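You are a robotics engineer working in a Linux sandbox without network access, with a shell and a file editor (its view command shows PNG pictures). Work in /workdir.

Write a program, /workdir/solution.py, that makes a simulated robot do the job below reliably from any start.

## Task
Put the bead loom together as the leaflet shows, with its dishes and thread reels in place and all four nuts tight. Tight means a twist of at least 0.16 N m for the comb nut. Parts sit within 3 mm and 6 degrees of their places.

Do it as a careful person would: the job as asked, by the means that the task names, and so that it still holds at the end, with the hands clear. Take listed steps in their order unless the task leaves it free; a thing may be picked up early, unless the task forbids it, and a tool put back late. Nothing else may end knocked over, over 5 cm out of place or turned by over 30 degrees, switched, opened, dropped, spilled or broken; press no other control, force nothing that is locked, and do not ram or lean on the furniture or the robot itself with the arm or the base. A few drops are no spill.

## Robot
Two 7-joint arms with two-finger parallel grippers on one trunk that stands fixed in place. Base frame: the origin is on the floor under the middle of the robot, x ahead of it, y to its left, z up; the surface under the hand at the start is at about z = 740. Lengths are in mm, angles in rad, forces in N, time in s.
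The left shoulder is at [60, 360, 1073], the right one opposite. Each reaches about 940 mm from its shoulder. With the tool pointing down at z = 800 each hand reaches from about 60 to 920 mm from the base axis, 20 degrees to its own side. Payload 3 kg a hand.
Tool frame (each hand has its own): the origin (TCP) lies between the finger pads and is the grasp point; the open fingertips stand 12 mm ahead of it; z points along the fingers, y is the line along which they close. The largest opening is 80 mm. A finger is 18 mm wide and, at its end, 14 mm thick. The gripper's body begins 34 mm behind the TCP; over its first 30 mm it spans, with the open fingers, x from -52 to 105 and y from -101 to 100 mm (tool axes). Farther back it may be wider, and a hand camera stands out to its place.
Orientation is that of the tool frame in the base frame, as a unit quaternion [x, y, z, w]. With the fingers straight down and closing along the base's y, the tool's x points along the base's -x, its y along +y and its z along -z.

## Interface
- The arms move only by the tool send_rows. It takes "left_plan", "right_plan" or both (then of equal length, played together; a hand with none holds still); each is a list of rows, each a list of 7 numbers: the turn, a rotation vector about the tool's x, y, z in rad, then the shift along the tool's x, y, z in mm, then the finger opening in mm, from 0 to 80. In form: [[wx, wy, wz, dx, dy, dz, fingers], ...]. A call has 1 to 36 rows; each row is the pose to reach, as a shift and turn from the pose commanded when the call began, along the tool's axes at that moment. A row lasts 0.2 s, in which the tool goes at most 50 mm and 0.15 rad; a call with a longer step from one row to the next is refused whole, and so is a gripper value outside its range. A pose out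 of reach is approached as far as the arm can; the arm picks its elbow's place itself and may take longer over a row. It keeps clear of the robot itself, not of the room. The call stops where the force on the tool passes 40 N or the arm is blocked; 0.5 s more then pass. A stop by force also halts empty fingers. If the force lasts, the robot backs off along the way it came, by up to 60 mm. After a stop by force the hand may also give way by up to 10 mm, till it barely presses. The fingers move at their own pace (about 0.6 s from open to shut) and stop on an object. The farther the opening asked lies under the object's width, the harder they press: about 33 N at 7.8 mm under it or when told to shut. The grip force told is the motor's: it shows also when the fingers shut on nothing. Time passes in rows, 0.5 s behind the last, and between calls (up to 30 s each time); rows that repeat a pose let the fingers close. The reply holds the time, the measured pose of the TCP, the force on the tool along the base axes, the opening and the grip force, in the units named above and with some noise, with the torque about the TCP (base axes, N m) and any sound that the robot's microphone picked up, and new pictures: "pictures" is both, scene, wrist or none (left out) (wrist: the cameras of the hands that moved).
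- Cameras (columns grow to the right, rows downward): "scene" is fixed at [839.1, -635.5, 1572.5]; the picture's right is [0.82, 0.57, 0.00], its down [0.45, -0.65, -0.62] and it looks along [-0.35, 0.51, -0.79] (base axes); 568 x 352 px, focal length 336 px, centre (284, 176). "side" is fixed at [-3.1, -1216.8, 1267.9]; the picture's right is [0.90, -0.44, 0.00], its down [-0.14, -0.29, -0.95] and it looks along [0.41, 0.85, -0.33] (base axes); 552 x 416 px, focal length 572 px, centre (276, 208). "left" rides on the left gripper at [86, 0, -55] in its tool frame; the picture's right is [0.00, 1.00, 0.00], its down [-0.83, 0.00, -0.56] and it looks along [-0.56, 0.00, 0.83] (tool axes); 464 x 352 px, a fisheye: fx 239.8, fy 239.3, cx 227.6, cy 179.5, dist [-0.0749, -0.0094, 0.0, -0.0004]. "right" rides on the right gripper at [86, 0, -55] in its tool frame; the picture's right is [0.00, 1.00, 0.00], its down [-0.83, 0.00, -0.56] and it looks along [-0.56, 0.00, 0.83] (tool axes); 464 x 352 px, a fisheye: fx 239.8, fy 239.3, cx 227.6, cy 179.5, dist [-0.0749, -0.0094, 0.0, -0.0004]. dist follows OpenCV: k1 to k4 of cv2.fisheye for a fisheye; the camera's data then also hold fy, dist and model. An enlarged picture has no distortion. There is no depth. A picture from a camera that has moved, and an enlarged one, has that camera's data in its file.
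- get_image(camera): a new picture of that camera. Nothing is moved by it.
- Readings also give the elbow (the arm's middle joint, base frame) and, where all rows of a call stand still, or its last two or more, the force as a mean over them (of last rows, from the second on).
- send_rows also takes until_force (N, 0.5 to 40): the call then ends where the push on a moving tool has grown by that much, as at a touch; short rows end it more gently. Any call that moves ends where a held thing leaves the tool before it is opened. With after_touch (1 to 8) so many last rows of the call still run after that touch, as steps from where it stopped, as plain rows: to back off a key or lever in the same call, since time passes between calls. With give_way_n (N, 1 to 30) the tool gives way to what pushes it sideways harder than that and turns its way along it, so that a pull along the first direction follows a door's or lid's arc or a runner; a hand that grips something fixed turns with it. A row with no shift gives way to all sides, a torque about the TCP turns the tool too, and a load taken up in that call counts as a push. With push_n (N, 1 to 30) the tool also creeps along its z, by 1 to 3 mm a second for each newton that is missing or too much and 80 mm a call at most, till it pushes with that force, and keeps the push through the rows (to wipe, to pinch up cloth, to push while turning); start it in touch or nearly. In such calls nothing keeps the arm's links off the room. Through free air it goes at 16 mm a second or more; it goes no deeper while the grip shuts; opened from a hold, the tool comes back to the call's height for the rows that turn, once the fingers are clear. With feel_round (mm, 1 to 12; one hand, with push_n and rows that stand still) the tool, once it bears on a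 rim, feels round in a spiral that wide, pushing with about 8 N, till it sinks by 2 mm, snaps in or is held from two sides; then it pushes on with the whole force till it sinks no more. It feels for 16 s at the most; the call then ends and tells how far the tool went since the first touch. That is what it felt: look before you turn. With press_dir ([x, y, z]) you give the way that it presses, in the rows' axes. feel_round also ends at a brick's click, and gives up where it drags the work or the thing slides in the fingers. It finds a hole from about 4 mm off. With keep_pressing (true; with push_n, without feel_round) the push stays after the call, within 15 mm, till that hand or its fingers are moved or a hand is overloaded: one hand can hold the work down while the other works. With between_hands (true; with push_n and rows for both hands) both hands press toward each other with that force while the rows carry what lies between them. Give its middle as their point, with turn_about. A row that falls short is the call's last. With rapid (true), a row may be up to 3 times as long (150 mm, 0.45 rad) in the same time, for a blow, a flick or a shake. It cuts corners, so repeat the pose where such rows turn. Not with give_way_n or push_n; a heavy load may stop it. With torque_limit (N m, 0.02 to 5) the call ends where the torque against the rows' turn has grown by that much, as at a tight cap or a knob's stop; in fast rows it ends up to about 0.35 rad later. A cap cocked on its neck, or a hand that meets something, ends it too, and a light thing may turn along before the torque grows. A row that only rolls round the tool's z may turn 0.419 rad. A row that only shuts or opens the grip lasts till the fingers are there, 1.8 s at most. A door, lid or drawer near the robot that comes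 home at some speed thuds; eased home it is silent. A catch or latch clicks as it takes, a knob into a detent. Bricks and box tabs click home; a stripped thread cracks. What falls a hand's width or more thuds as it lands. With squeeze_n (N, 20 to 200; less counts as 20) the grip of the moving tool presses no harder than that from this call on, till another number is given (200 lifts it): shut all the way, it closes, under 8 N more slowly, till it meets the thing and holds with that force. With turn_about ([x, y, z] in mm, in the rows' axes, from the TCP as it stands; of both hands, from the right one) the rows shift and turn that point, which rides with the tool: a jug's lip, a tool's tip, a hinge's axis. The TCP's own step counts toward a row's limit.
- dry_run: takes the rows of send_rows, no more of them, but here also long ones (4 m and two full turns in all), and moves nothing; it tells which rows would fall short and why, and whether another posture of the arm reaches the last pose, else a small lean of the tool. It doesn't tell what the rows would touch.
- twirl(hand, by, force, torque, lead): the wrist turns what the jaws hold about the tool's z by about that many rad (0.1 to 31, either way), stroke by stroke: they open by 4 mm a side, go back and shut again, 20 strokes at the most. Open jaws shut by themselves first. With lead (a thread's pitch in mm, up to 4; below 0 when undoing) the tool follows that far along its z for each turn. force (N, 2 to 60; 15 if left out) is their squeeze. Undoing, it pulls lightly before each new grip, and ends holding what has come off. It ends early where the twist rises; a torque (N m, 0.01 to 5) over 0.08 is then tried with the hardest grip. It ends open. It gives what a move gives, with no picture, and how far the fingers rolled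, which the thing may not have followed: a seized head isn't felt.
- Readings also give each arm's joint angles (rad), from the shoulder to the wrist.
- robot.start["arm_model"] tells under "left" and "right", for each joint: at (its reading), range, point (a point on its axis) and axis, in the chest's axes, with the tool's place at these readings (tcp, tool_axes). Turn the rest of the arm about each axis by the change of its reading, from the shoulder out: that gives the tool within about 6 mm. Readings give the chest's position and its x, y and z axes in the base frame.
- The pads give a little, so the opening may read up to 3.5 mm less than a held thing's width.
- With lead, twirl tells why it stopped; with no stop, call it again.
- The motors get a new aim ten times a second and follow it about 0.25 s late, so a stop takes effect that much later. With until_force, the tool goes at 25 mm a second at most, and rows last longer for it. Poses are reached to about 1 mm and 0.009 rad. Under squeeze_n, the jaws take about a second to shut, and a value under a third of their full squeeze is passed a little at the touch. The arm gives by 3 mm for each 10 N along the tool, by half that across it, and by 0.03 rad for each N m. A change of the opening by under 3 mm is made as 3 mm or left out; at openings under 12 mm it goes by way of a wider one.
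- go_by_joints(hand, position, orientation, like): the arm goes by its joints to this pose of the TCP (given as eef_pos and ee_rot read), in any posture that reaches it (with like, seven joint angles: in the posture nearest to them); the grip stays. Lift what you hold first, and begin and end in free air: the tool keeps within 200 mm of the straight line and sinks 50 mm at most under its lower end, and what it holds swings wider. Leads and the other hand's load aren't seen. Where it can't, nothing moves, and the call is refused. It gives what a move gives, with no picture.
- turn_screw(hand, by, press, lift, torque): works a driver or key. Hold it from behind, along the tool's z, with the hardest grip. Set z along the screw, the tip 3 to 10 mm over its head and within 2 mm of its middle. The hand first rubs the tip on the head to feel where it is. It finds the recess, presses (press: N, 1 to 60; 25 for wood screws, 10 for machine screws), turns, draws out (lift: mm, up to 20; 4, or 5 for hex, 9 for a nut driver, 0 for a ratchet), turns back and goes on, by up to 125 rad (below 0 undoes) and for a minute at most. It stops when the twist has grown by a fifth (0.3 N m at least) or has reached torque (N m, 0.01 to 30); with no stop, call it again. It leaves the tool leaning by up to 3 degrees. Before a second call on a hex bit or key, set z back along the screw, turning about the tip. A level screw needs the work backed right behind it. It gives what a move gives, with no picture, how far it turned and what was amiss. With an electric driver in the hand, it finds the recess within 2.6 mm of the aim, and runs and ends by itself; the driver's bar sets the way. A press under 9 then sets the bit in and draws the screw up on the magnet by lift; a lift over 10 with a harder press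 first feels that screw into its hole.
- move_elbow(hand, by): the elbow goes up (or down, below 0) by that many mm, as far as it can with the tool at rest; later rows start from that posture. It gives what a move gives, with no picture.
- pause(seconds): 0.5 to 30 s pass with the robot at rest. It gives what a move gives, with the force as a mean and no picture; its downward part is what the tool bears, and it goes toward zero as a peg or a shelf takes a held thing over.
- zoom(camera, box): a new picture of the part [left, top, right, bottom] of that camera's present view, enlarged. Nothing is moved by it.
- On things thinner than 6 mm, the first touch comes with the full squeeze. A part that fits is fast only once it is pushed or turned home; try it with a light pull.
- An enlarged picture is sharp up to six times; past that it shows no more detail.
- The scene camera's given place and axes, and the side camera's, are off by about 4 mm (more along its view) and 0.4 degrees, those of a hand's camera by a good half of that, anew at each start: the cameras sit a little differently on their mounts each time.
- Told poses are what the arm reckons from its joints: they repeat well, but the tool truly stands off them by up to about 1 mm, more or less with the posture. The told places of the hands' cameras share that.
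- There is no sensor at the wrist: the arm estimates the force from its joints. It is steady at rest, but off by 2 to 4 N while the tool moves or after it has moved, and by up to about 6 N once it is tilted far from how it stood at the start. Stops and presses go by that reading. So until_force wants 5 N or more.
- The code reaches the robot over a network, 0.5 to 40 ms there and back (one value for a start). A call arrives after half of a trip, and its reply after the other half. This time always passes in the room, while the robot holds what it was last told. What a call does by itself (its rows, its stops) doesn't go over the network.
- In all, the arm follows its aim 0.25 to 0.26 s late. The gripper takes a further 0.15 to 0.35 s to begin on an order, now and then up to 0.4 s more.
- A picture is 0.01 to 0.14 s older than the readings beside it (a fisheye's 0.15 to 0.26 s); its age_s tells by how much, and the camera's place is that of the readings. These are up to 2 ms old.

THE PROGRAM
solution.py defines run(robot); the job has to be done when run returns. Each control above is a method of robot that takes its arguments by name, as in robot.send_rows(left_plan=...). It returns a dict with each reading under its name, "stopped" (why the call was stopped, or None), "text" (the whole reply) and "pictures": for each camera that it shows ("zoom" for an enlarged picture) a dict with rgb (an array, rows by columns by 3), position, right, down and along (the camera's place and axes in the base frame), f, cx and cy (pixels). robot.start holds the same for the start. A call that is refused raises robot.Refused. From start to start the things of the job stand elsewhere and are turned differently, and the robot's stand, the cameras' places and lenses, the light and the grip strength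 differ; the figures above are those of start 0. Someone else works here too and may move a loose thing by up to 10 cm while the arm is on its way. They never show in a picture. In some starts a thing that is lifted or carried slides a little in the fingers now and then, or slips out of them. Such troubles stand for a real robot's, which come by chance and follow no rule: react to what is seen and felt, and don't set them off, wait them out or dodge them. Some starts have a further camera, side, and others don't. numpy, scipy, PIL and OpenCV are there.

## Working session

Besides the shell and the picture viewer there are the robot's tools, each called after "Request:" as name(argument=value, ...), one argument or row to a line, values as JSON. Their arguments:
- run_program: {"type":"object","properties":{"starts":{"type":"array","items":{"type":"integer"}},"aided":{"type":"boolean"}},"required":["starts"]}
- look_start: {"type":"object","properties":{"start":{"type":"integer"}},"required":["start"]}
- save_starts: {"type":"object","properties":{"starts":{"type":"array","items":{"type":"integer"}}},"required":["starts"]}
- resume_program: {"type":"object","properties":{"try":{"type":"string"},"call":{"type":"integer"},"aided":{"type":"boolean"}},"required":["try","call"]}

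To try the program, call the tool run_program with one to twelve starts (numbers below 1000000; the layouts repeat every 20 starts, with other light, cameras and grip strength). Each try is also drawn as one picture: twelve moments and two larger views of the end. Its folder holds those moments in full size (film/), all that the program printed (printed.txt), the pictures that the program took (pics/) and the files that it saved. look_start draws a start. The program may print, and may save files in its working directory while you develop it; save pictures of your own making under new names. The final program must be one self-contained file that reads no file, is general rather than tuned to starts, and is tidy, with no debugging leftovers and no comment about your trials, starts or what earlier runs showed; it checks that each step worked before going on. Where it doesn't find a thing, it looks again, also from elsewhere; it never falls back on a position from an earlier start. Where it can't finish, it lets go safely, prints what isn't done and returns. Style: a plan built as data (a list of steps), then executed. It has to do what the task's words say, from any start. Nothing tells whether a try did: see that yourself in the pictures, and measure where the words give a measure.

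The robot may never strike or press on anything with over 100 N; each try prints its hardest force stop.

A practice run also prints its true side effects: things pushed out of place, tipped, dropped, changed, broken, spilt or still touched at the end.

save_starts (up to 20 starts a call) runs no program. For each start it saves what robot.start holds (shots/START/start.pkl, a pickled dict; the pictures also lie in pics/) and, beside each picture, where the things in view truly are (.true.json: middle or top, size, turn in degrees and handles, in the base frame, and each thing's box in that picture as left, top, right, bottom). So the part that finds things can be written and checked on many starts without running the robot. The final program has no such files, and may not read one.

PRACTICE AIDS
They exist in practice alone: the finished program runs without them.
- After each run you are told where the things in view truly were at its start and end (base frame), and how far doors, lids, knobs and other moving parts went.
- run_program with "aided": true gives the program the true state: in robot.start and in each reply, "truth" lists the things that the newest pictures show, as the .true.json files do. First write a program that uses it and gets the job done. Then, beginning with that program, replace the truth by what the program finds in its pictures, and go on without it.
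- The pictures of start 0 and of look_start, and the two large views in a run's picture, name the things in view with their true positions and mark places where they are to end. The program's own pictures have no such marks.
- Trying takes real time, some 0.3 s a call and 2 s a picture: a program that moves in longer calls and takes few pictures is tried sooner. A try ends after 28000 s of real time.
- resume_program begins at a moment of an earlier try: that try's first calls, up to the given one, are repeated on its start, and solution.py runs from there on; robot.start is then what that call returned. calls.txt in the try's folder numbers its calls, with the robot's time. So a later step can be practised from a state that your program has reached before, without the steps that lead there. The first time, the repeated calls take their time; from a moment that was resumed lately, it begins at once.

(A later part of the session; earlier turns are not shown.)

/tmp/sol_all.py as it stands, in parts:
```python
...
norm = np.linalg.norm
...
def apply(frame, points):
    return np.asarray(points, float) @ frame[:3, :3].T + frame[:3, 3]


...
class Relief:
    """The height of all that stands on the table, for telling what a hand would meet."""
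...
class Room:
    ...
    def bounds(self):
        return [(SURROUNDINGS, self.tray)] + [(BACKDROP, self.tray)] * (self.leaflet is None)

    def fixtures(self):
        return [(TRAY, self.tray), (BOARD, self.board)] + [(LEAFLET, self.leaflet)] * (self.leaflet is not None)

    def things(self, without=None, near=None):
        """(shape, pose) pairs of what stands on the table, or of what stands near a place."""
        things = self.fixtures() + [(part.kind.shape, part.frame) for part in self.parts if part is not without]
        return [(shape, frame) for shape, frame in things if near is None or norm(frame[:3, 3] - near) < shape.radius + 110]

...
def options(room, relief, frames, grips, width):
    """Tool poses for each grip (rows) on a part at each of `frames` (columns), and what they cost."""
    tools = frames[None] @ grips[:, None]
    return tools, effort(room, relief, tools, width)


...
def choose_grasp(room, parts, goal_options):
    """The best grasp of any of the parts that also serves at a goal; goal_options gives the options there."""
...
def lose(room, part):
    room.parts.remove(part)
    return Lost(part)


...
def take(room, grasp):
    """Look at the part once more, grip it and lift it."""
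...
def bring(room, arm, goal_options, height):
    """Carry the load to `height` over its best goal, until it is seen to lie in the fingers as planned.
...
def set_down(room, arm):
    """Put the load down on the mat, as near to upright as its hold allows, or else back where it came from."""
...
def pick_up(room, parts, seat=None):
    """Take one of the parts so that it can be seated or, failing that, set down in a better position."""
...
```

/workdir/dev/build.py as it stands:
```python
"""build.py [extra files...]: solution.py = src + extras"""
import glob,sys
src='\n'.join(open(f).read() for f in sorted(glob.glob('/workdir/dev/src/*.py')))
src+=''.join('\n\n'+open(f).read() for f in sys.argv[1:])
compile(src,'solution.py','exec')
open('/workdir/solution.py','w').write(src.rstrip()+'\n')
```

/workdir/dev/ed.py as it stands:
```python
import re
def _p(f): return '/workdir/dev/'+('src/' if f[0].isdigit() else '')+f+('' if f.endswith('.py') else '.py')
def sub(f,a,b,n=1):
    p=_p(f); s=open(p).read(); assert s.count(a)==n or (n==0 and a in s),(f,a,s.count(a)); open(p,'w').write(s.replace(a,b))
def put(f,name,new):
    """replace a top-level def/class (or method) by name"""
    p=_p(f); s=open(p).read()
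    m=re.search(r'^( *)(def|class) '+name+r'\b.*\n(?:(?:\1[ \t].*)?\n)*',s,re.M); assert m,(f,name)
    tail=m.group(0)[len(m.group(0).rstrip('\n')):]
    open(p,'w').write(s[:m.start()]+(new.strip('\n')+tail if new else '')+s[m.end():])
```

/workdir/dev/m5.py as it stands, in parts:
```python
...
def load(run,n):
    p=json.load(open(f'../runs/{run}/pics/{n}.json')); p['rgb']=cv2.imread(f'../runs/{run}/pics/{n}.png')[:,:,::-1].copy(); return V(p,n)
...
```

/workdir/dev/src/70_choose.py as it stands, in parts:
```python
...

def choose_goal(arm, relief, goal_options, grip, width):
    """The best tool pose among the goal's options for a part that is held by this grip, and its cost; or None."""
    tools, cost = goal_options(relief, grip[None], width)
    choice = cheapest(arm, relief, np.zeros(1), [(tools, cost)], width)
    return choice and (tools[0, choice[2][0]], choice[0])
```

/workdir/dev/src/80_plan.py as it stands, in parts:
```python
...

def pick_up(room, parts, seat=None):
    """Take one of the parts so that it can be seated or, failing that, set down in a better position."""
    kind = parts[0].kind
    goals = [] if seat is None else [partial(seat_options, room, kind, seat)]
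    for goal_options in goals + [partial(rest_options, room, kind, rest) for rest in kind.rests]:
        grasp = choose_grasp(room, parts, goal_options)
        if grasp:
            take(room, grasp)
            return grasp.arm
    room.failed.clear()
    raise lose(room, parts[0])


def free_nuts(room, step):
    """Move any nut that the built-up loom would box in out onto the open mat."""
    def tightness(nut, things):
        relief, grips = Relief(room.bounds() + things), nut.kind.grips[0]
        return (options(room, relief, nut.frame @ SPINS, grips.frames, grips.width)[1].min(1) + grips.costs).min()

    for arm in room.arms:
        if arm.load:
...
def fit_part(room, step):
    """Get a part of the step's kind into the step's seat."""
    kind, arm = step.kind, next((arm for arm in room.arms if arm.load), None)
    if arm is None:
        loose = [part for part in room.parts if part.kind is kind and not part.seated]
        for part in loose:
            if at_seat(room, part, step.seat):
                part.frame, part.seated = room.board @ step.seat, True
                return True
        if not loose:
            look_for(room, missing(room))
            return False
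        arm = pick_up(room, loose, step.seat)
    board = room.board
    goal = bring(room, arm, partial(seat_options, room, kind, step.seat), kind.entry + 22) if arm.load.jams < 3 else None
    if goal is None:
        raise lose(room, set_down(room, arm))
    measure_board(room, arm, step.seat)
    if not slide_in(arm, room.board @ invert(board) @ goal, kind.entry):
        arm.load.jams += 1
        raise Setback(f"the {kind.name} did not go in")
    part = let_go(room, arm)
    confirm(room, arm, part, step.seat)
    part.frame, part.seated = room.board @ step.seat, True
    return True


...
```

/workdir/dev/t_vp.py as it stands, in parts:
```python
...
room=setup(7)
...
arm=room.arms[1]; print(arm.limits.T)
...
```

```bash
cd /workdir/dev; cat > /tmp/e1.py <<'EOF'
from ed import *
put('80_plan', 'pick_up', '''def pick_up(room, parts, seat=None):
    """Take one of the parts so that it can be seated or, failing that, set down in a better position.

    If the hand can get at none of them, a loose neighbour is put out of the way first.
    """
    def choose(candidates, goals):
        goals = goals + [partial(rest_options, room, candidates[0].kind, rest) for rest in candidates[0].kind.rests]
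        return next(filter(None, (choose_grasp(room, candidates, goal_options) for goal_options in goals)), None)

    grasp = choose(parts, [] if seat is None else [partial(seat_options, room, parts[0].kind, seat)])
    if grasp:
        take(room, grasp)
        return grasp.arm
    room.failed.clear()
    grasp = next(filter(None, (choose([neighbour], []) for neighbour in crowding(room, parts[0]))), None)
    if grasp:
        take(room, grasp)
        raise lose(room, set_down(room, grasp.arm))
    raise lose(room, parts[0])
''')
sub('70_choose', '''def choose_goal(''', '''def crowding(room, part):
    """The loose parts that keep the hand from this one, the nearest first."""
    def graspable(things):
        relief, frames = Relief(room.bounds() + things), part.frame @ part.kind.twins
        return any(np.isfinite(options(room, relief, frames, grips.frames, grips.width)[1]).any() for grips in part.kind.grips)

    def distance(other):
        return norm(apply(other.frame, other.kind.shape.skin) - apply(part.frame, part.kind.shape.middle), axis=1).min()

    built = room.fixtures() + [(other.kind.shape, other.frame) for other in room.parts if other.seated]
    if graspable(room.things(without=part)) or not graspable(built):
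        return []
    return sorted((other for other in room.parts if not other.seated and other is not part and distance(other) < 110), key=distance)


def choose_goal(''')
sub('80_plan', '''    goal = bring(room, arm, partial(seat_options, room, kind, step.seat), kind.entry + 22) if arm.load.jams < 3 else None
''', '''    fitting = arm.load.kind is kind and arm.load.jams < 3
    goal = bring(room, arm, partial(seat_options, room, kind, step.seat), kind.entry + 22) if fitting else None
''')
EOF
python /tmp/e1.py 2>&1 || (cp /tmp/e1.py ./_e1.py; python _e1.py; rm _e1.py); cd /workdir; python dev/build.py dev/x_log.py; cat dev/x_log.py; cat dev/x_drop.py; cat dev/t_vp.py; cat dev/t_plan.py; ls dev runs 2>/dev/null | head -100
```

```text
Traceback (most recent call last):
  File "/tmp/e1.py", line 1, in <module>
    from ed import *
ModuleNotFoundError: No module named 'ed'
import pickle, time, traceback, builtins
_G=globals(); _D=dict(views=[],events=[]); _S=dict(clock=0,truth=[],log=None,t0=time.time(),calls=0)
np.set_printoptions(precision=2,suppress=True,linewidth=200)
def print(*a):
    _S['log'].write(f"{_S['clock']:7.1f} #{_S['calls']} v{len(_D['views'])-1} "+' '.join(map(str,a))+'\n'); _S['log'].flush()
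class _Robot:
    def __init__(s,r): s.r=r; s.start=r.start; s.Refused=r.Refused
    def __getattr__(s,n):
        def f(**k):
            _S['calls']+=1; rep=getattr(s.r,n)(**k)
            _S['clock']=rep.get('clock',_S['clock']); _S['last']=rep
            if rep.get('truth'): _S['truth']=rep['truth']
            if n=='dry_run' and 'fall short' in rep['text']: print('    dry:',rep['text'][:200].replace('\n',' '))
            if n not in('dry_run','zoom','get_image'):
                extra={x:rep[x] for x in rep if not x.startswith(('left','right','chest','stop')) and x not in('text','pictures','truth','clock') and not(x.startswith('hardest') and _S.get(x)==rep[x])}
                _S.update({x:v for x,v in extra.items() if x.startswith('hardest')})
                if n=='move_elbow': print('    elbow',k['hand'],rep[k['hand']+'_elbow'])
                extra={x:v for x,v in extra.items() if x not in('went by joints',)}
                if (rep.get('stopped') and 'as much as was asked' not in rep['stopped']) or extra: print('   ',n,{x:k[x] for x in k if not x.endswith('plan')},(rep.get('stopped') or '')[:200],extra)
            return rep
        return f
def _name(shape): return next(n for n in('DISH','REEL','NUT','ROLLER','COMB','CHEEK','BOARD','LEAFLET','TRAY') if _G[n] is shape)
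def _event(tag,n,*pieces): _D['events'].append((tag,list(range(len(_D['views'])-n,len(_D['views']))),[(_name(s),f) for s,f in pieces]))
def _err(kind,frame):
    T=[t for t in _S['truth'] if t['name'].split()[-1]==kind.name.split()[-1]]
    if not T: return ''
    c=apply(frame,{'CHEEK':(0,-2.5,36),'COMB':(0,0,2.75)}.get(_name(kind.shape),(0,0,0)))
    t=min(T,key=lambda t:norm(c-t['centre'])); return f"TRUE-err {c-t['centre']} tilt {t['tilt']}"
def _diff(a,b,axes=np.eye(3)): return f"{(b[:3,3]-a[:3,3])@axes} {np.degrees(turn_vector(b[:3,:3]@a[:3,:3].T))@axes}"
def _wrap(name):
    def deco(f):
        old=_G[name]; _G[name]=lambda *a,**k: f(old,*a,**k)
    return deco
_look=Arm.look
def _look2(self,points):
    v=_look(self,points)
    _D['views'].append(dict(png=cv2.imencode('.jpg',v.rgb,[1,96])[1],camera=v.camera,tool=v.tool,opening=v.opening,f=v.focal,cx=v.centre[0]+.5,cy=v.centre[1]+.5,arm=self.name)); return v
Arm.look=_look2
_fits=[]
@_wrap('refine')
def _(old,*a,**k):
    f=old(*a,**k); _fits.append(f); del _fits[:-30]; return f
@_wrap('calibrate')
def _(old,room,arm):
    f=old(room,arm); print('calibrated',arm.name,_diff(CAMERA,arm.mount),f[:3,3]); _event('cal',5,(BOARD,f)); return f
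@_wrap('find_leaflet')
def _(old,room,views):
    f=old(room,views); print('leaflet',None if f is None else _diff(room.tray,f)); return f
@_wrap('identify')
def _(old,kinds,views,others,spot,floors,guess):
    _D['views'][-1]['ident']=dict(kinds=[k.name for k in kinds],others=[(_name(s),f) for s,f in others],spot=spot,floors=floors,guess=guess and (guess.kind.name,guess.frame),truth=_S['truth'],n=len(views))
    p,f=old(kinds,views,others,spot,floors,guess); k=p and p.kind; print('  identify',spot,k and k.name,f'{f.share:.2f}',f.frame[:3,3],f'tilt {np.degrees(angle(f.frame[:3,2],Z)):.0f}',_err(k,f.frame) if k else '')
    _event(f'id {f.share:.2f}',len(views),*([(k.shape,f.frame)] if k else [])); return p,f
@_wrap('take')
def _(old,room,g):
    t=g.part.frame@g.twin@g.grip; print('  take',g.part.kind.name,g.arm.name,f'cost {g.cost:.2f} lean {np.degrees(np.arccos(-t[2,2])):.0f} yaw {np.degrees(g.arm.heading(t)[1]):.0f}',g.part.frame[:3,3])
    old(room,g); print('  held',g.arm.opening,g.arm.load.frame[:3,3])
@_wrap('refit')
def _(old,room,part,views):
    a=part.frame
    try: old(room,part,views)
    finally: f=_fits[-2]; print('  refit',_diff(a,f.frame),f'{f.share:.2f} {_fits[-1].share:.2f}',_err(part.kind,f.frame)); _event('refit',len(views),(part.kind.shape,f.frame))
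@_wrap('fit_between_pads')
def _(old,*a):
    f=_S['fit']=old(*a); return f
@_wrap('fit_board')
def _(old,room,view,place):
    f=_S['fit']=old(room,view,place); _D['views'][-1].update(board=room.board,place=place,parts=[(p.kind.name,p.frame,p.seated) for p in room.parts],tray=room.tray,load=[(a.load.kind.name,a.load.frame) for a in room.arms if a.load]); return f
@_wrap('measure_load')
def _(old,arm):
    a=arm.load.frame; r=old(arm); k=arm.load.kind
    print('  inhand',_diff(a,arm.load.frame),f"{_S['fit'].share:.2f}",_err(k,arm.tool@arm.load.frame)); _event('hand',1,(k.shape,arm.tool@arm.load.frame)); _D['views'][-1]['before']=arm.tool@a; _D['views'][-1]['truth']=_S['truth']; return r
@_wrap('measure_board')
def _(old,room,arm,seat):
    a=room.board
    try: old(room,arm,seat)
    finally:
        p=pose(seat[:3,3]); print('  tray',_diff(a@p,room.board@p),f'z {room.board[2,3]:.1f} share {_S["fit"].share:.2f}'); _event('tray',1,(BOARD,room.board),*[(q.kind.shape,q.frame) for q in room.parts if q.seated])
@_wrap('slide_in')
def _(old,arm,goal,entry):
    c=_S['calls']; r=old(arm,goal,entry); print('  slide',r,arm.tool[:3,3]-goal[:3,3],'F',arm.force,'calls',_S['calls']-c); return r
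@_wrap('confirm')
def _(old,room,arm,part,seat):
    try: old(room,arm,part,seat)
    finally: print('  confirm',_diff(room.board@seat,part.frame),f'{_fits[-1].share:.2f}',_err(part.kind,room.board@seat)); _event('confirm',1,(part.kind.shape,part.frame))
@_wrap('set_down')
def _(old,room,arm):
    p=old(room,arm); print('  set down',p.frame[:3,3],f'tilt {np.degrees(angle(p.frame[:3,2],Z)):.0f}'); return p
_trouble=[]
@_wrap('carry_out')
def _(old,room,step):
    print('==',step.title,f"real {time.time()-_S['t0']:.0f} cpu {time.process_time():.0f}"); _S['room']=room; return old(room,step)
@_wrap('recover')
def _(old,room,setback):
    _trouble.append(f"{_S['clock']:.0f}:{str(setback)[:40]}"); return old(room,setback)
@_wrap('run')
def _(old,robot):
    _S['log']=open('log.txt','w')
    try: old(_Robot(robot))
    except Exception: print(traceback.format_exc())
    pickle.dump(_D,open('out.pkl','wb'))
    builtins.print(len(_trouble),'setbacks;',open('log.txt').read().strip().split('\n')[-1][:110])
# development only: let parts fall on their first carry
_rng=np.random.default_rng(); _dropped=set()
_send=Arm.send
def _send2(self,frames,grips=None,**o):
    step=_S.get('step')
    if self.load and step.action is fit_part and step.title not in _dropped and not o and len(frames)>3:
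        lift=len(frames)<7
        if not lift or _rng.random()<0.2:
            _dropped.add(step.title)
            if _rng.random()<(0.6 if self.load.kind in(LOOM_CHEEK,WARP_ROLLER,WARP_COMB) else 0.15):
                k=1+int(len(frames)*(_rng.random() if lift else 0.8*_rng.random()**1.5))
                _send(self,frames[:k]); self.grip=min(80.,self.load.width+14); _send(self,[self.aim]); self.grip=0.; _send(self,[self.aim])
                print('  DROP',self.load.kind.name,'at',apply(invert(_S['room'].tray),(self.tool@self.load.frame)[:3,3])); return 'left the tool'
    return _send(self,frames,grips,**o)
Arm.send=_send2
@_wrap('carry_out')
def _(old,room,step):
    _S['step']=step; return old(room,step)
_old_run2=run
def run(robot):
    PLAN[:]=[s for s in PLAN if s.action is not tighten]
    _old_run2(robot)
from t_plan import *
room=setup(7)
for st in PLAN[:-3]:
    if st.action is fit_part:
        part=min((p for p in room.parts if p.kind is st.kind and not p.seated),key=lambda p:-p.frame[0,3]); part.frame,part.seated=room.tray@st.seat,True
nut=[p for p in room.parts if not p.seated]; print([p.frame[:3,3] for p in nut])
arm=room.arms[1]; print(arm.limits.T)
D=pickle.load(open('runs/016_start7/out.pkl','rb')); t=D['views'][188]['tool']; j=arm.joints
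for f in arm.line(arm.aim,t,30): j=arm.follow(j,f)
arm.aim,arm.joints=t,j; print(j)
relief=room.relief(); mid=nut[0].frame[:3,3]
for yaw in(0,.5,-.5,1,1.5):
  for d in(143,213):
    tool=vantage(mid,yaw,0.12,d); print(yaw,d,tool[:3,3],arm.strain(tool),relief.spare(tool[None],36,10),route(arm,relief,arm.aim,arm.joints,tool,36,None))
print('LIM',arm.limits.T.tolist()); print('J',arm.joints)
goal=vantage(mid,0,0.12,143); start=arm.aim; lvl=start[2,3]; cs=[start,raised(start,lvl),raised(goal,lvl),goal]; j=arm.joints; arm.limits=arm.limits+[-1,1]
for f in (f for a,b in zip(cs,cs[1:]) for f in arm.line(a,b,60,.25)): j=arm.follow(j,f); print('P',f[:3,3],j,cramped(arm,relief,j))
"""offline: plan every layout from truth"""
from load import *; from sol import *
import time
from multiprocessing import Pool
L=pickle.load(open('dev/leaf.pkl','rb'))
class R: pass
def setup(s):
    r=R(); r.start=start(s); room=Room(r); room.board=room.tray=T=pose((*centre(s),740))
    room.leaflet=on_table(L[s]) if s in L else T@pose((125,0,0))
    room.parts=[Part(k,T@p) for k,p in RACKED]; reels=[YELLOW_REEL,GREEN_REEL]
    for t in sorted(truth(s),key=lambda t:-t['centre'][1]):
        n=t['name'].split()[-1]
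        if n not in('dish','reel','nut'): continue
        k={'dish':BEAD_DISH,'nut':COMB_NUT}.get(n) or reels.pop(0)
        p=apply(invert(T),t['centre']); tilt=rad(t['tilt'] or 0)
        d=min([(abs(p[0]+200),np.pi),(abs(p[0]-80),0),(abs(p[1]-370),np.pi/2),(abs(p[1]+370),-np.pi/2)])[1]
        room.parts.append(Part(k,squared(k,pose(t['centre'],turn(Z*d)@turn(Y*tilt)))))
    F=[f for f in pickle.load(open('dev/fits.pkl','rb')) if f[0]==s]
    if F: room.parts=room.parts[:8]+[Part({k.name:k for k in (BEAD_DISH,YELLOW_REEL,GREEN_REEL,COMB_NUT)}[n],f) for _,n,f in F]
    for a in room.arms:
        home=pose((500,360*a.side,1220),DOWN); j=a.joints
        for f in a.line(a.aim,home,50): j=a.follow(j,f) if a.follow(j,f) is not None else j
        a.joints,a.aim=j,home
    return room
def lean(t): return f'{np.degrees(np.arccos(min(1,-t[2,2]))):.0f}'
def one(s):
    room=setup(s); out=[]; t0=time.time()
    for st in PLAN:
        if st.action is free_nuts:
            def pick_up_(room,parts,seat=None):
                for r in parts[0].kind.rests:
                    g=partial(rest_options,room,parts[0].kind,r); G=choose_grasp(room,parts,g)
                    if G: break
                tool,c=choose_goal(G.arm,room.relief(G.part),g,G.grip,G.width); f=tool@invert(G.grip)
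                out.append(f"MOVE{apply(invert(room.tray),G.part.frame[:3,3]).round()}{G.cost:.1f}")
                ax=swing(f[:3,:3]@r,Z)@f[:3,:3]; G.part.frame=squared(st.kind,pose((*f[:2,3],752-(st.kind.shape.corners@ax[2]).min()),ax))
                raise Setback
            sol.pick_up=pick_up_
            for _ in range(4):
                try: free_nuts(room,st); break
                except Setback: pass
        if st.action is not fit_part: continue
        txt=''
        for att in range(4):
            parts=[p for p in room.parts if p.kind is st.kind and not p.seated]
            goals=[partial(seat_options,room,st.kind,st.seat)]+[partial(rest_options,room,st.kind,r) for r in st.kind.rests]
            for gi,g in enumerate(goals):
                G=choose_grasp(room,parts,g)
                if G: break
            if not G: txt+='FAIL'+str(apply(invert(room.tray),parts[0].frame[:3,3]).round()); G=R(); G.part=parts[0]; break
            tool,c=choose_goal(G.arm,room.relief(G.part),g,G.grip,G.width)
            txt+=f"{G.arm.name[0]}{G.cost:.1f}({lean(G.part.frame@G.twin@G.grip)},{lean(tool)})"
            if gi==0: break
            f=tool@invert(G.grip); r=st.kind.rests[gi-1]; txt+=f'~{gi}[{np.degrees(angle(f[:3,:3]@r,Z)):.0f}]'
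            ax=swing(f[:3,:3]@r,Z)@f[:3,:3]
            G.part.frame=squared(st.kind,pose((*f[:2,3],752-(st.kind.shape.corners@ax[2]).min()),ax))
        G.part.frame,G.part.seated=room.tray@st.seat,True
        out.append(st.kind.name.split()[-1][:2]+':'+txt)
    return f'{s} {time.time()-t0:.0f}s '+' '.join(out)
if __name__=='__main__':
    with Pool(2) as p:
        for r in p.imap(one,[int(a) for a in sys.argv[1:]]): print(r,flush=True)
dev:
build.py
cal.pkl
ed.py
explib.py
fits.pkl
lay.py
leaf.pkl
load.py
m1.py
m2.py
m3.py
m4.py
m5.py
m6.py
m7.py
meas.py
mont.py
src
src_014
src_016
stats.py
t_board.py
t_board2.py
t_cal.py
t_cal2.py
t_coil.py
t_dbg.py
t_dims.py
t_ev.py
t_fing.py
t_fing2.py
t_flip.py
t_hand.py
t_hand2.py
t_id.py
t_id2.py
t_id3.py
t_id4.py
t_ik.py
t_leaf.py
t_leaf2.py
t_m.py
t_ortho.py
t_plan.py
t_rel.py
t_rest.py
t_settle.py
t_show.py
t_spot.py
t_tray.py
t_v.py
t_vp.py
tr.sh
x_board.npy
x_collect.py
x_drop.py
x_elbow.py
x_fast.py
x_log.py
x_settle.py

runs:
002_start0
003_start0
004_start0
005_start0
006_start0
007_start0
008_start4
009_start4
010_start0
010_start1
010_start10
010_start11
010_start12
010_start13
010_start15
010_start17
010_start3
010_start4
010_start6
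010_start8
011_start10
011_start17
012_start0
012_start2
013_start0
014_start1
014_start11
014_start12
014_start15
014_start18
014_start3
014_start4
014_start5
015_start1
016_start0
016_start14
016_start15
```

```bash
cd /workdir/dev; grep -c crowding ../solution.py; export OMP_NUM_THREADS=1; (python t_plan.py $(seq 0 19) > /tmp/plan.txt 2>&1; python t_rest.py > /tmp/rest.txt 2>&1 ) > /dev/null 2>&1 &
cp -r /workdir/dev/src /workdir/dev/src_017; sleep 120; cat /tmp/plan.txt | cut -c1-400
```

```text
2
0 19s di:l0.6(18,8) di:r0.7(7,8) re:r0.8(0,0) re:l1.5(15,15) ch:l0.3(0,0) ch:l0.5(0,0) ch:r0.3(0,0) ch:r0.5(0,0) ro:l1.3(0,0) ro:r1.3(8,8) co:l0.5(0,0) co:r0.5(0,0) nu:l0.5(0,0) nu:r0.8(0,0) nu:r0.7(0,0) nu:r2.1(22,37)
1 19s di:l0.6(15,8) di:l1.0(0,0) re:l0.7(8,8) re:r1.2(8,8) ch:l0.4(0,0) ch:l0.5(0,0) ch:r0.5(0,0) ch:r0.5(0,0) ro:l1.3(0,0) ro:r1.3(15,15) co:l0.5(0,0) co:r0.6(0,0) nu:l0.8(0,0) nu:l0.7(0,0) nu:r0.8(8,8) nu:l1.4(8,8)
2 21s di:r0.5(0,0) di:l0.6(0,0) re:l1.0(8,8) re:r0.5(0,0) ch:l0.3(0,0) ch:l0.5(0,0) ch:r0.3(0,0) ch:r0.5(0,0) ro:l1.4(8,8) ro:r1.4(8,8) co:r0.6(0,0) co:r0.6(8,8) nu:l0.7(0,0) nu:r0.5(0,0) nu:r0.5(0,0) nu:r0.6(0,0)
3 26s di:l0.4(0,0) di:l0.5(10,8) re:l2.3(45,29)~1[16]l0.4(0,0) re:l0.4(0,0) ch:l0.3(0,0) ch:l0.5(0,0) ch:r0.3(0,0) ch:r0.5(0,0) ro:r1.5(8,8) ro:r1.4(8,8) co:l0.6(8,8) co:r0.6(8,8) nu:l0.4(0,0) nu:r1.0(0,0) nu:l1.4(0,0) nu:l5.1(7,58)~1[25]r0.4(0,0)
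4 18s di:l0.4(0,0) di:r0.7(0,0) re:r1.1(0,0) re:r1.0(0,0) ch:l0.3(0,0) ch:l0.5(0,0) ch:r0.3(0,0) ch:r0.5(0,0) ro:r1.4(0,0) ro:r1.6(8,8) co:r0.6(0,0) co:l0.7(8,8) nu:l0.7(0,0) nu:r1.0(0,0) nu:r2.3(7,23) nu:r4.2(15,50)~1[25]l0.4(0,0)
5 25s di:l0.3(0,0) di:r0.7(14,15) re:r0.9(0,0) re:l0.9(8,8) MOVE[  -4. -252.   19.]1.1 ch:l0.3(0,0) ch:l0.5(0,0) ch:r0.3(0,0) ch:r0.5(0,0) ro:l1.4(8,8) ro:r1.4(8,8) co:l0.7(8,8) co:l0.6(0,0) nu:l0.5(0,0) nu:r0.4(0,0) nu:l0.6(0,0) nu:l1.5(15,15)
6 22s di:r0.6(10,8) di:l0.6(18,8) re:l1.0(0,0) re:r0.6(0,0) ch:l0.3(0,0) ch:l0.5(0,0) ch:r0.3(0,0) ch:r0.5(0,0) ro:r1.5(8,8) ro:l1.4(0,0) co:r0.6(0,0) co:l0.6(0,0) nu:l0.5(0,0) nu:r0.4(0,0) nu:r0.5(0,0) nu:r0.5(0,0)
7 23s di:r0.5(0,0) di:l0.5(10,8) re:l0.7(0,0) re:l0.7(8,8) ch:l0.3(0,0) ch:l0.5(0,0) ch:r0.3(0,0) ch:r0.5(0,0) ro:l1.4(8,8) ro:r1.4(8,8) co:r0.6(0,0) co:r0.6(8,8) nu:l0.5(0,0) nu:r0.9(0,0) nu:r1.6(23,23) nu:r1.7(30,30)
8 20s di:r0.6(8,8) di:r1.0(8,8) re:r0.5(0,0) re:l1.0(7,8) ch:l0.3(0,0) ch:l0.5(0,0) ch:r0.3(0,0) ch:r0.5(0,0) ro:l1.3(0,0) ro:r1.3(8,8) co:l0.5(0,0) co:r0.5(0,0) nu:l1.3(23,23) nu:r1.3(0,0) nu:r1.2(7,8) nu:r2.0(36,15)
9 19s di:l0.7(17,8) di:r0.7(0,0) re:r0.5(0,0) re:r1.2(0,0) ch:l0.3(0,0) ch:l0.5(0,0) ch:r0.3(0,0) ch:r0.5(0,0) ro:l1.3(0,0) ro:r1.3(8,8) co:l0.5(0,0) co:r0.5(0,0) nu:l0.7(0,0) nu:r1.0(0,0) nu:r1.9(35,15) nu:l2.1(11,23)
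```

Request:
run_program(
  starts=[100,101,102,103,104,105,106,107,108,109],
)

```text
start 100: the program ran to its end; ended at 1601 s after 765 calls; force stops 0; side effects: none; picture: runs/017_start100/film.png
truly, at the start (base frame, mm): loom cheek middle [630.0, 153.0, 808.0], turned -90.0 degrees; loom cheek middle [630.0, 253.0, 808.0], turned -90.0 degrees; loom cheek middle [630.0, -282.0, 808.0], turned 90.0 degrees; loom cheek middle [630.0, -382.0, 808.0], turned 90.0 degrees; warp roller middle [475.0, 190.0, 772.0], turned 90.0 degrees; warp comb middle [475.0, 130.0, 768.0], turned -90.0 degrees; bead dish middle [384.0, -47.0, 759.0], turned -101.0 degrees; thread reel middle [505.0, -364.0, 768.0], turned 125.0 degrees; warp roller middle [475.0, -320.0, 772.0], turned 90.0 degrees; warp comb middle [475.0, -260.0, 768.0], turned -90.0 degrees; bead dish middle [672.0, -337.0, 763.0], turned -93.0 degrees; thread reel middle [591.0, 237.0, 768.0], turned 148.0 degrees; comb nut middle [535.0, 245.0, 759.0], turned -44.0 degrees; comb nut middle [396.0, 282.0, 759.0], turned 30.0 degrees; comb nut middle [427.0, -444.0, 751.0], turned 17.0 degrees; comb nut middle [649.0, -464.0, 747.0], turned -150.0 degrees
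truly, at the end (base frame, mm): loom cheek middle [637.0, 63.0, 812.0], turned -90.0 degrees; loom cheek middle [553.0, 63.0, 812.0], turned -91.0 degrees; loom cheek middle [636.0, -192.0, 812.0], turned 90.0 degrees; loom cheek middle [553.0, -192.0, 812.0], turned 89.0 degrees; warp roller middle [595.0, 77.0, 812.0], turned -90.0 degrees; warp comb middle [595.0, 47.0, 851.0], turned -89.0 degrees; bead dish middle [573.0, -31.0, 780.0], turned 18.0 degrees; thread reel middle [633.0, -31.0, 792.0], turned 66.0 degrees; warp roller middle [595.0, -206.0, 812.0], turned 90.0 degrees; warp comb middle [595.0, -177.0, 851.0], turned -89.0 degrees; bead dish middle [573.0, -99.0, 780.0], turned -33.0 degrees; thread reel middle [633.0, -99.0, 792.0], turned 158.0 degrees; comb nut middle [637.0, 47.0, 861.0], turned -69.0 degrees; comb nut middle [553.0, 47.0, 861.0], turned -55.0 degrees; comb nut middle [553.0, -177.0, 861.0], turned 39.0 degrees; comb nut middle [637.0, -177.0, 861.0], turned 138.0 degrees
0 setbacks;  1600.6 #765 v123 The loom is put together.

start 101: the program ran to its end; ended at 1683 s after 849 calls; force stops 0; side effects: none; picture: runs/017_start101/film.png
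truly, at the start (base frame, mm): loom cheek middle [730.0, 253.0, 808.0], turned -90.0 degrees; loom cheek middle [730.0, 353.0, 808.0], turned -90.0 degrees; loom cheek middle [730.0, -182.0, 808.0], turned 90.0 degrees; loom cheek middle [730.0, -282.0, 808.0], turned 90.0 degrees; warp roller middle [575.0, 290.0, 772.0], turned 90.0 degrees; warp comb middle [575.0, 230.0, 768.0], turned -90.0 degrees; bead dish middle [470.0, 344.0, 751.0], turned -23.0 degrees; thread reel middle [470.0, -325.0, 756.0], turned 141.0 degrees; warp roller middle [575.0, -220.0, 772.0], turned 90.0 degrees; warp comb middle [575.0, -160.0, 768.0], turned -90.0 degrees; bead dish middle [480.0, 45.0, 758.0], turned 70.0 degrees; thread reel middle [595.0, -96.0, 768.0], turned 74.0 degrees; comb nut middle [567.0, 430.0, 747.0], turned 151.0 degrees; comb nut middle [805.0, 377.0, 747.0], turned -158.0 degrees; comb nut middle [530.0, -75.0, 759.0], turned -71.0 degrees; comb nut middle [672.0, -222.0, 759.0], turned -88.0 degrees
truly, at the end (base frame, mm): loom cheek middle [737.0, 163.0, 812.0], turned -90.0 degrees; loom cheek middle [653.0, 163.0, 812.0], turned -91.0 degrees; loom cheek middle [737.0, -92.0, 812.0], turned 90.0 degrees; loom cheek middle [653.0, -92.0, 812.0], turned 89.0 degrees; warp roller middle [695.0, 177.0, 812.0], turned -90.0 degrees; warp comb middle [695.0, 147.0, 851.0], turned -89.0 degrees; bead dish middle [674.0, 1.0, 780.0], turned -84.0 degrees; thread reel middle [733.0, 69.0, 792.0], turned -40.0 degrees; warp roller middle [695.0, -107.0, 812.0], turned 90.0 degrees; warp comb middle [695.0, -77.0, 851.0], turned -89.0 degrees; bead dish middle [674.0, 69.0, 780.0], turned -171.0 degrees; thread reel middle [734.0, 1.0, 792.0], turned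 32.0 degrees; comb nut middle [653.0, 147.0, 861.0], turned -161.0 degrees; comb nut middle [653.0, -77.0, 861.0], turned 130.0 degrees; comb nut middle [737.0, 147.0, 861.0], turned -82.0 degrees; comb nut middle [737.0, -77.0, 861.0], turned -98.0 degrees
0 setbacks;  1683.5 #849 v137 The loom is put together.

start 102: the program ran to its end; ended at 1616 s after 766 calls; force stops 0; side effects: none; picture: runs/017_start102/film.png
truly, at the start (base frame, mm): loom cheek middle [580.0, 153.0, 808.0], turned -90.0 degrees; loom cheek middle [580.0, 253.0, 808.0], turned -90.0 degrees; loom cheek middle [580.0, -282.0, 808.0], turned 90.0 degrees; loom cheek middle [580.0, -382.0, 808.0], turned 90.0 degrees; warp roller middle [425.0, 190.0, 772.0], turned 90.0 degrees; warp comb middle [425.0, 130.0, 768.0], turned -90.0 degrees; bead dish middle [317.0, -223.0, 751.0], turned 59.0 degrees; thread reel middle [426.0, 67.0, 768.0], turned 40.0 degrees; warp roller middle [425.0, -320.0, 772.0], turned 90.0 degrees; warp comb middle [425.0, -260.0, 768.0], turned -90.0 degrees; bead dish middle [320.0, 49.0, 751.0], turned -53.0 degrees; thread reel middle [453.0, 359.0, 756.0], turned 36.0 degrees; comb nut middle [310.0, 125.0, 747.0], turned -43.0 degrees; comb nut middle [529.0, 349.0, 747.0], turned -55.0 degrees; comb nut middle [666.0, -369.0, 747.0], turned -105.0 degrees; comb nut middle [526.0, -348.0, 759.0], turned -8.0 degrees
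truly, at the end (base frame, mm): loom cheek middle [587.0, 63.0, 812.0], turned -91.0 degrees; loom cheek middle [503.0, 63.0, 812.0], turned -91.0 degrees; loom cheek middle [587.0, -192.0, 812.0], turned 89.0 degrees; loom cheek middle [503.0, -192.0, 812.0], turned 89.0 degrees; warp roller middle [545.0, 77.0, 812.0], turned 90.0 degrees; warp comb middle [545.0, 47.0, 851.0], turned 90.0 degrees; bead dish middle [524.0, -99.0, 780.0], turned 118.0 degrees; thread reel middle [583.0, -30.0, 792.0], turned -20.0 degrees; warp roller middle [546.0, -207.0, 812.0], turned 90.0 degrees; warp comb middle [545.0, -177.0, 851.0], turned -90.0 degrees; bead dish middle [524.0, -31.0, 780.0], turned -174.0 degrees; thread reel middle [584.0, -99.0, 792.0], turned -83.0 degrees; comb nut middle [503.0, 47.0, 861.0], turned -133.0 degrees; comb nut middle [587.0, 47.0, 861.0], turned -56.0 degrees; comb nut middle [503.0, -177.0, 861.0], turned -75.0 degrees; comb nut middle [587.0, -177.0, 861.0], turned -25.0 degrees
1 setbacks;  1615.8 #766 v124 The loom is put together.

start 103: the program ran to its end; ended at 1647 s after 830 calls; force stops 0; side effects: none; picture: runs/017_start103/film.png
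truly, at the start (base frame, mm): loom cheek middle [580.0, 203.0, 808.0], turned -90.0 degrees; loom cheek middle [580.0, 303.0, 808.0], turned -90.0 degrees; loom cheek middle [580.0, -232.0, 808.0], turned 90.0 degrees; loom cheek middle [580.0, -332.0, 808.0], turned 90.0 degrees; warp roller middle [425.0, 240.0, 772.0], turned 90.0 degrees; warp comb middle [425.0, 180.0, 768.0], turned -90.0 degrees; bead dish middle [358.0, -26.0, 763.0], turned 171.0 degrees; thread reel middle [307.0, -263.0, 753.0], turned -90.0 degrees; warp roller middle [425.0, -270.0, 772.0], turned 90.0 degrees; warp comb middle [425.0, -210.0, 768.0], turned -90.0 degrees; bead dish middle [322.0, -144.0, 757.0], turned 47.0 degrees; thread reel middle [418.0, -136.0, 768.0], turned 82.0 degrees; comb nut middle [671.0, 234.0, 747.0], turned -112.0 degrees; comb nut middle [586.0, 368.0, 751.0], turned -177.0 degrees; comb nut middle [660.0, -358.0, 747.0], turned 74.0 degrees; comb nut middle [315.0, -375.0, 747.0], turned -58.0 degrees
truly, at the end (base frame, mm): loom cheek middle [587.0, 113.0, 812.0], turned -91.0 degrees; loom cheek middle [503.0, 113.0, 812.0], turned -91.0 degrees; loom cheek middle [587.0, -142.0, 812.0], turned 90.0 degrees; loom cheek middle [503.0, -142.0, 812.0], turned 89.0 degrees; warp roller middle [545.0, 127.0, 812.0], turned 90.0 degrees; warp comb middle [545.0, 97.0, 851.0], turned -90.0 degrees; bead dish middle [523.0, 20.0, 780.0], turned -160.0 degrees; thread reel middle [583.0, 19.0, 792.0], turned 95.0 degrees; warp roller middle [546.0, -157.0, 812.0], turned 90.0 degrees; warp comb middle [545.0, -127.0, 851.0], turned -90.0 degrees; bead dish middle [523.0, -49.0, 780.0], turned 165.0 degrees; thread reel middle [584.0, -48.0, 792.0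], turned 155.0 degrees; comb nut middle [587.0, 97.0, 861.0], turned -84.0 degrees; comb nut middle [503.0, -127.0, 861.0], turned 62.0 degrees; comb nut middle [503.0, 97.0, 861.0], turned 136.0 degrees; comb nut middle [587.0, -127.0, 861.0], turned 3.0 degrees
2 setbacks;  1647.0 #830 v131 The loom is put together.

start 104: the program ran to its end; ended at 1685 s after 794 calls; force stops 0; side effects: none; picture: runs/017_start104/film.png
truly, at the start (base frame, mm): loom cheek middle [530.0, 153.0, 808.0], turned -90.0 degrees; loom cheek middle [530.0, 253.0, 808.0], turned -90.0 degrees; loom cheek middle [530.0, -282.0, 808.0], turned 90.0 degrees; loom cheek middle [530.0, -382.0, 808.0], turned 90.0 degrees; warp roller middle [375.0, 190.0, 772.0], turned 90.0 degrees; warp comb middle [375.0, 130.0, 768.0], turned -90.0 degrees; bead dish middle [305.0, -99.0, 763.0], turned 98.0 degrees; thread reel middle [498.0, -461.0, 756.0], turned -65.0 degrees; warp roller middle [375.0, -320.0, 772.0], turned 90.0 degrees; warp comb middle [375.0, -260.0, 768.0], turned -90.0 degrees; bead dish middle [477.0, -294.0, 763.0], turned -155.0 degrees; thread reel middle [272.0, 259.0, 756.0], turned -132.0 degrees; comb nut middle [285.0, 95.0, 750.0], turned -28.0 degrees; comb nut middle [519.0, 341.0, 747.0], turned -43.0 degrees; comb nut middle [565.0, -421.0, 759.0], turned -141.0 degrees; comb nut middle [588.0, -348.0, 751.0], turned -97.0 degrees
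truly, at the end (base frame, mm): loom cheek middle [537.0, 63.0, 812.0], turned -91.0 degrees; loom cheek middle [453.0, 63.0, 812.0], turned -91.0 degrees; loom cheek middle [536.0, -193.0, 812.0], turned 90.0 degrees; loom cheek middle [452.0, -192.0, 812.0], turned 89.0 degrees; warp roller middle [495.0, 77.0, 812.0], turned 90.0 degrees; warp comb middle [495.0, 47.0, 851.0], turned 90.0 degrees; bead dish middle [473.0, -31.0, 780.0], turned 143.0 degrees; thread reel middle [533.0, -31.0, 792.0], turned -141.0 degrees; warp roller middle [495.0, -207.0, 812.0], turned 89.0 degrees; warp comb middle [495.0, -177.0, 851.0], turned -91.0 degrees; bead dish middle [473.0, -99.0, 780.0], turned 101.0 degrees; thread reel middle [532.0, -99.0, 792.0], turned 78.0 degrees; comb nut middle [536.0, -177.0, 861.0], turned -136.0 degrees; comb nut middle [537.0, 47.0, 861.0], turned -14.0 degrees; comb nut middle [453.0, 47.0, 861.0], turned -35.0 degrees; comb nut middle [452.0, -176.0, 861.0], turned -170.0 degrees
2 setbacks;  1685.3 #794 v130 The loom is put together.

start 105: the program ran to its end; ended at 1669 s after 800 calls; force stops 0; side effects: none; picture: runs/017_start105/film.png
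truly, at the start (base frame, mm): loom cheek middle [580.0, 253.0, 808.0], turned -90.0 degrees; loom cheek middle [580.0, 353.0, 808.0], turned -90.0 degrees; loom cheek middle [580.0, -182.0, 808.0], turned 90.0 degrees; loom cheek middle [580.0, -282.0, 808.0], turned 90.0 degrees; warp roller middle [425.0, 290.0, 772.0], turned 90.0 degrees; warp comb middle [425.0, 230.0, 768.0], turned -90.0 degrees; bead dish middle [406.0, 10.0, 763.0], turned 46.0 degrees; thread reel middle [365.0, -297.0, 768.0], turned -151.0 degrees; warp roller middle [425.0, -220.0, 772.0], turned 90.0 degrees; warp comb middle [425.0, -160.0, 768.0], turned -90.0 degrees; bead dish middle [336.0, 181.0, 760.0], turned -7.0 degrees; thread reel middle [324.0, 265.0, 756.0], turned -161.0 degrees; comb nut middle [404.0, 134.0, 759.0], turned 160.0 degrees; comb nut middle [452.0, 193.0, 759.0], turned -18.0 degrees; comb nut middle [541.0, -217.0, 759.0], turned 120.0 degrees; comb nut middle [359.0, -81.0, 759.0], turned -159.0 degrees
truly, at the end (base frame, mm): loom cheek middle [587.0, 163.0, 812.0], turned -90.0 degrees; loom cheek middle [503.0, 163.0, 812.0], turned -91.0 degrees; loom cheek middle [587.0, -92.0, 812.0], turned 90.0 degrees; loom cheek middle [503.0, -92.0, 812.0], turned 89.0 degrees; warp roller middle [545.0, 177.0, 812.0], turned -90.0 degrees; warp comb middle [545.0, -77.0, 851.0], turned 90.0 degrees; bead dish middle [523.0, 70.0, 780.0], turned 76.0 degrees; thread reel middle [583.0, 69.0, 792.0], turned -90.0 degrees; warp roller middle [546.0, -107.0, 812.0], turned 90.0 degrees; warp comb middle [545.0, 147.0, 851.0], turned 91.0 degrees; bead dish middle [524.0, 1.0, 780.0], turned -126.0 degrees; thread reel middle [583.0, 1.0, 792.0], turned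 96.0 degrees; comb nut middle [503.0, 147.0, 861.0], turned 176.0 degrees; comb nut middle [503.0, -77.0, 861.0], turned -65.0 degrees; comb nut middle [587.0, 147.0, 861.0], turned 78.0 degrees; comb nut middle [587.0, -77.0, 861.0], turned -158.0 degrees
1 setbacks;  1669.0 #800 v127 The loom is put together.

start 106: the program ran to its end; ended at 1611 s after 795 calls; force stops 0; side effects: none; picture: runs/017_start106/film.png
truly, at the start (base frame, mm): loom cheek middle [530.0, 253.0, 808.0], turned -90.0 degrees; loom cheek middle [530.0, 353.0, 808.0], turned -90.0 degrees; loom cheek middle [530.0, -182.0, 808.0], turned 90.0 degrees; loom cheek middle [530.0, -282.0, 808.0], turned 90.0 degrees; warp roller middle [375.0, 290.0, 772.0], turned 90.0 degrees; warp comb middle [375.0, 230.0, 768.0], turned -90.0 degrees; bead dish middle [273.0, 7.0, 757.0], turned -71.0 degrees; thread reel middle [275.0, -254.0, 756.0], turned 103.0 degrees; warp roller middle [375.0, -220.0, 772.0], turned 90.0 degrees; warp comb middle [375.0, -160.0, 768.0], turned -90.0 degrees; bead dish middle [284.0, -105.0, 759.0], turned -173.0 degrees; thread reel middle [297.0, 174.0, 768.0], turned 10.0 degrees; comb nut middle [304.0, 119.0, 759.0], turned -156.0 degrees; comb nut middle [354.0, 69.0, 759.0], turned 111.0 degrees; comb nut middle [467.0, -275.0, 759.0], turned 59.0 degrees; comb nut middle [614.0, -284.0, 747.0], turned 6.0 degrees
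truly, at the end (base frame, mm): loom cheek middle [537.0, 163.0, 812.0], turned -90.0 degrees; loom cheek middle [453.0, 163.0, 812.0], turned -91.0 degrees; loom cheek middle [537.0, -93.0, 812.0], turned 89.0 degrees; loom cheek middle [453.0, -92.0, 812.0], turned 89.0 degrees; warp roller middle [495.0, 177.0, 812.0], turned 90.0 degrees; warp comb middle [495.0, 147.0, 851.0], turned -89.0 degrees; bead dish middle [473.0, 70.0, 780.0], turned 170.0 degrees; thread reel middle [534.0, 70.0, 792.0], turned -168.0 degrees; warp roller middle [495.0, -107.0, 812.0], turned -90.0 degrees; warp comb middle [496.0, -77.0, 851.0], turned 90.0 degrees; bead dish middle [473.0, 1.0, 780.0], turned -54.0 degrees; thread reel middle [532.0, 1.0, 792.0], turned -106.0 degrees; comb nut middle [537.0, 147.0, 861.0], turned 176.0 degrees; comb nut middle [453.0, 147.0, 861.0], turned 54.0 degrees; comb nut middle [453.0, -77.0, 861.0], turned 59.0 degrees; comb nut middle [537.0, -77.0, 861.0], turned 39.0 degrees
0 setbacks;  1611.5 #795 v133 The loom is put together.

start 107: the program ran to its end; ended at 1590 s after 745 calls; force stops 0; side effects: none; picture: runs/017_start107/film.png
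truly, at the start (base frame, mm): loom cheek middle [580.0, 153.0, 808.0], turned -90.0 degrees; loom cheek middle [580.0, 253.0, 808.0], turned -90.0 degrees; loom cheek middle [580.0, -282.0, 808.0], turned 90.0 degrees; loom cheek middle [580.0, -382.0, 808.0], turned 90.0 degrees; warp roller middle [425.0, 190.0, 772.0], turned 90.0 degrees; warp comb middle [425.0, 130.0, 768.0], turned -90.0 degrees; bead dish middle [320.0, 65.0, 751.0], turned -146.0 degrees; thread reel middle [309.0, -45.0, 756.0], turned -134.0 degrees; warp roller middle [425.0, -320.0, 772.0], turned 90.0 degrees; warp comb middle [425.0, -260.0, 768.0], turned -90.0 degrees; bead dish middle [323.0, -134.0, 757.0], turned -63.0 degrees; thread reel middle [526.0, 145.0, 768.0], turned -12.0 degrees; comb nut middle [455.0, 51.0, 759.0], turned -32.0 degrees; comb nut middle [651.0, 186.0, 747.0], turned 21.0 degrees; comb nut middle [648.0, -360.0, 747.0], turned 114.0 degrees; comb nut middle [313.0, -430.0, 747.0], turned -5.0 degrees
truly, at the end (base frame, mm): loom cheek middle [587.0, 63.0, 812.0], turned -90.0 degrees; loom cheek middle [503.0, 63.0, 812.0], turned -91.0 degrees; loom cheek middle [587.0, -192.0, 812.0], turned 90.0 degrees; loom cheek middle [503.0, -192.0, 812.0], turned 89.0 degrees; warp roller middle [545.0, 77.0, 812.0], turned 90.0 degrees; warp comb middle [545.0, 47.0, 851.0], turned 91.0 degrees; bead dish middle [523.0, -31.0, 780.0], turned 94.0 degrees; thread reel middle [582.0, -31.0, 792.0], turned 2.0 degrees; warp roller middle [545.0, -207.0, 812.0], turned 90.0 degrees; warp comb middle [545.0, -177.0, 851.0], turned -89.0 degrees; bead dish middle [523.0, -99.0, 780.0], turned 57.0 degrees; thread reel middle [584.0, -99.0, 792.0], turned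 -162.0 degrees; comb nut middle [503.0, -177.0, 861.0], turned 30.0 degrees; comb nut middle [587.0, 47.0, 861.0], turned -21.0 degrees; comb nut middle [503.0, 47.0, 861.0], turned -166.0 degrees; comb nut middle [587.0, -177.0, 861.0], turned 61.0 degrees
0 setbacks;  1589.8 #745 v122 The loom is put together.

start 108: the program ran to its end; ended at 1614 s after 782 calls; force stops 0; side effects: none; picture: runs/017_start108/film.png
truly, at the start (base frame, mm): loom cheek middle [630.0, 153.0, 808.0], turned -90.0 degrees; loom cheek middle [630.0, 253.0, 808.0], turned -90.0 degrees; loom cheek middle [630.0, -282.0, 808.0], turned 90.0 degrees; loom cheek middle [630.0, -382.0, 808.0], turned 90.0 degrees; warp roller middle [475.0, 190.0, 772.0], turned 90.0 degrees; warp comb middle [475.0, 130.0, 768.0], turned -90.0 degrees; bead dish middle [427.0, 283.0, 763.0], turned -37.0 degrees; thread reel middle [456.0, -153.0, 768.0], turned 39.0 degrees; warp roller middle [475.0, -320.0, 772.0], turned 90.0 degrees; warp comb middle [475.0, -260.0, 768.0], turned -90.0 degrees; bead dish middle [373.0, -9.0, 751.0], turned -166.0 degrees; thread reel middle [489.0, 258.0, 768.0], turned -2.0 degrees; comb nut middle [385.0, 188.0, 750.0], turned -96.0 degrees; comb nut middle [574.0, 135.0, 759.0], turned -3.0 degrees; comb nut middle [414.0, -462.0, 747.0], turned -148.0 degrees; comb nut middle [376.0, -413.0, 747.0], turned 39.0 degrees
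truly, at the end (base frame, mm): loom cheek middle [637.0, 63.0, 812.0], turned -91.0 degrees; loom cheek middle [553.0, 63.0, 812.0], turned -91.0 degrees; loom cheek middle [637.0, -192.0, 812.0], turned 90.0 degrees; loom cheek middle [553.0, -192.0, 812.0], turned 89.0 degrees; warp roller middle [596.0, 77.0, 812.0], turned -90.0 degrees; warp comb middle [595.0, 48.0, 851.0], turned -90.0 degrees; bead dish middle [574.0, -99.0, 780.0], turned -83.0 degrees; thread reel middle [633.0, -30.0, 792.0], turned -6.0 degrees; warp roller middle [595.0, -206.0, 812.0], turned 90.0 degrees; warp comb middle [595.0, -177.0, 851.0], turned -90.0 degrees; bead dish middle [573.0, -30.0, 780.0], turned 75.0 degrees; thread reel middle [633.0, -98.0, 792.0], turned 57.0 degrees; comb nut middle [553.0, -177.0, 861.0], turned 136.0 degrees; comb nut middle [637.0, 47.0, 861.0], turned -3.0 degrees; comb nut middle [553.0, 47.0, 861.0], turned 117.0 degrees; comb nut middle [637.0, -177.0, 861.0], turned 67.0 degrees
1 setbacks;  1614.5 #782 v126 The loom is put together.

start 109: the program ran to its end; ended at 1864 s after 935 calls; force stops 0; side effects: none; picture: runs/017_start109/film.png
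truly, at the start (base frame, mm): loom cheek middle [630.0, 153.0, 808.0], turned -90.0 degrees; loom cheek middle [630.0, 253.0, 808.0], turned -90.0 degrees; loom cheek middle [630.0, -282.0, 808.0], turned 90.0 degrees; loom cheek middle [630.0, -382.0, 808.0], turned 90.0 degrees; warp roller middle [475.0, 190.0, 772.0], turned 90.0 degrees; warp comb middle [475.0, 130.0, 768.0], turned -90.0 degrees; bead dish middle [383.0, -214.0, 759.0], turned -12.0 degrees; thread reel middle [401.0, -449.0, 756.0], turned -54.0 degrees; warp roller middle [475.0, -320.0, 772.0], turned 90.0 degrees; warp comb middle [475.0, -260.0, 768.0], turned -90.0 degrees; bead dish middle [470.0, -405.0, 763.0], turned 42.0 degrees; thread reel middle [408.0, -57.0, 768.0], turned -17.0 degrees; comb nut middle [492.0, 315.0, 750.0], turned 9.0 degrees; comb nut middle [385.0, 126.0, 750.0], turned 61.0 degrees; comb nut middle [578.0, -334.0, 759.0], turned -112.0 degrees; comb nut middle [370.0, -114.0, 747.0], turned -61.0 degrees
truly, at the end (base frame, mm): loom cheek middle [637.0, 63.0, 812.0], turned -91.0 degrees; loom cheek middle [553.0, -192.0, 812.0], turned 89.0 degrees; loom cheek middle [553.0, 63.0, 812.0], turned -91.0 degrees; loom cheek middle [637.0, -192.0, 812.0], turned 89.0 degrees; warp roller middle [595.0, 77.0, 812.0], turned -90.0 degrees; warp comb middle [595.0, 47.0, 851.0], turned -90.0 degrees; bead dish middle [573.0, -31.0, 780.0], turned 106.0 degrees; thread reel middle [634.0, -31.0, 792.0], turned -115.0 degrees; warp roller middle [594.0, -207.0, 812.0], turned 90.0 degrees; warp comb middle [595.0, -177.0, 851.0], turned -89.0 degrees; bead dish middle [573.0, -99.0, 780.0], turned 56.0 degrees; thread reel middle [633.0, -98.0, 792.0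], turned -115.0 degrees; comb nut middle [553.0, -177.0, 861.0], turned -101.0 degrees; comb nut middle [637.0, -177.0, 861.0], turned -78.0 degrees; comb nut middle [553.0, 47.0, 861.0], turned -96.0 degrees; comb nut middle [637.0, 47.0, 861.0], turned 77.0 degrees
3 setbacks;  1864.4 #935 v152 The loom is put together.
```

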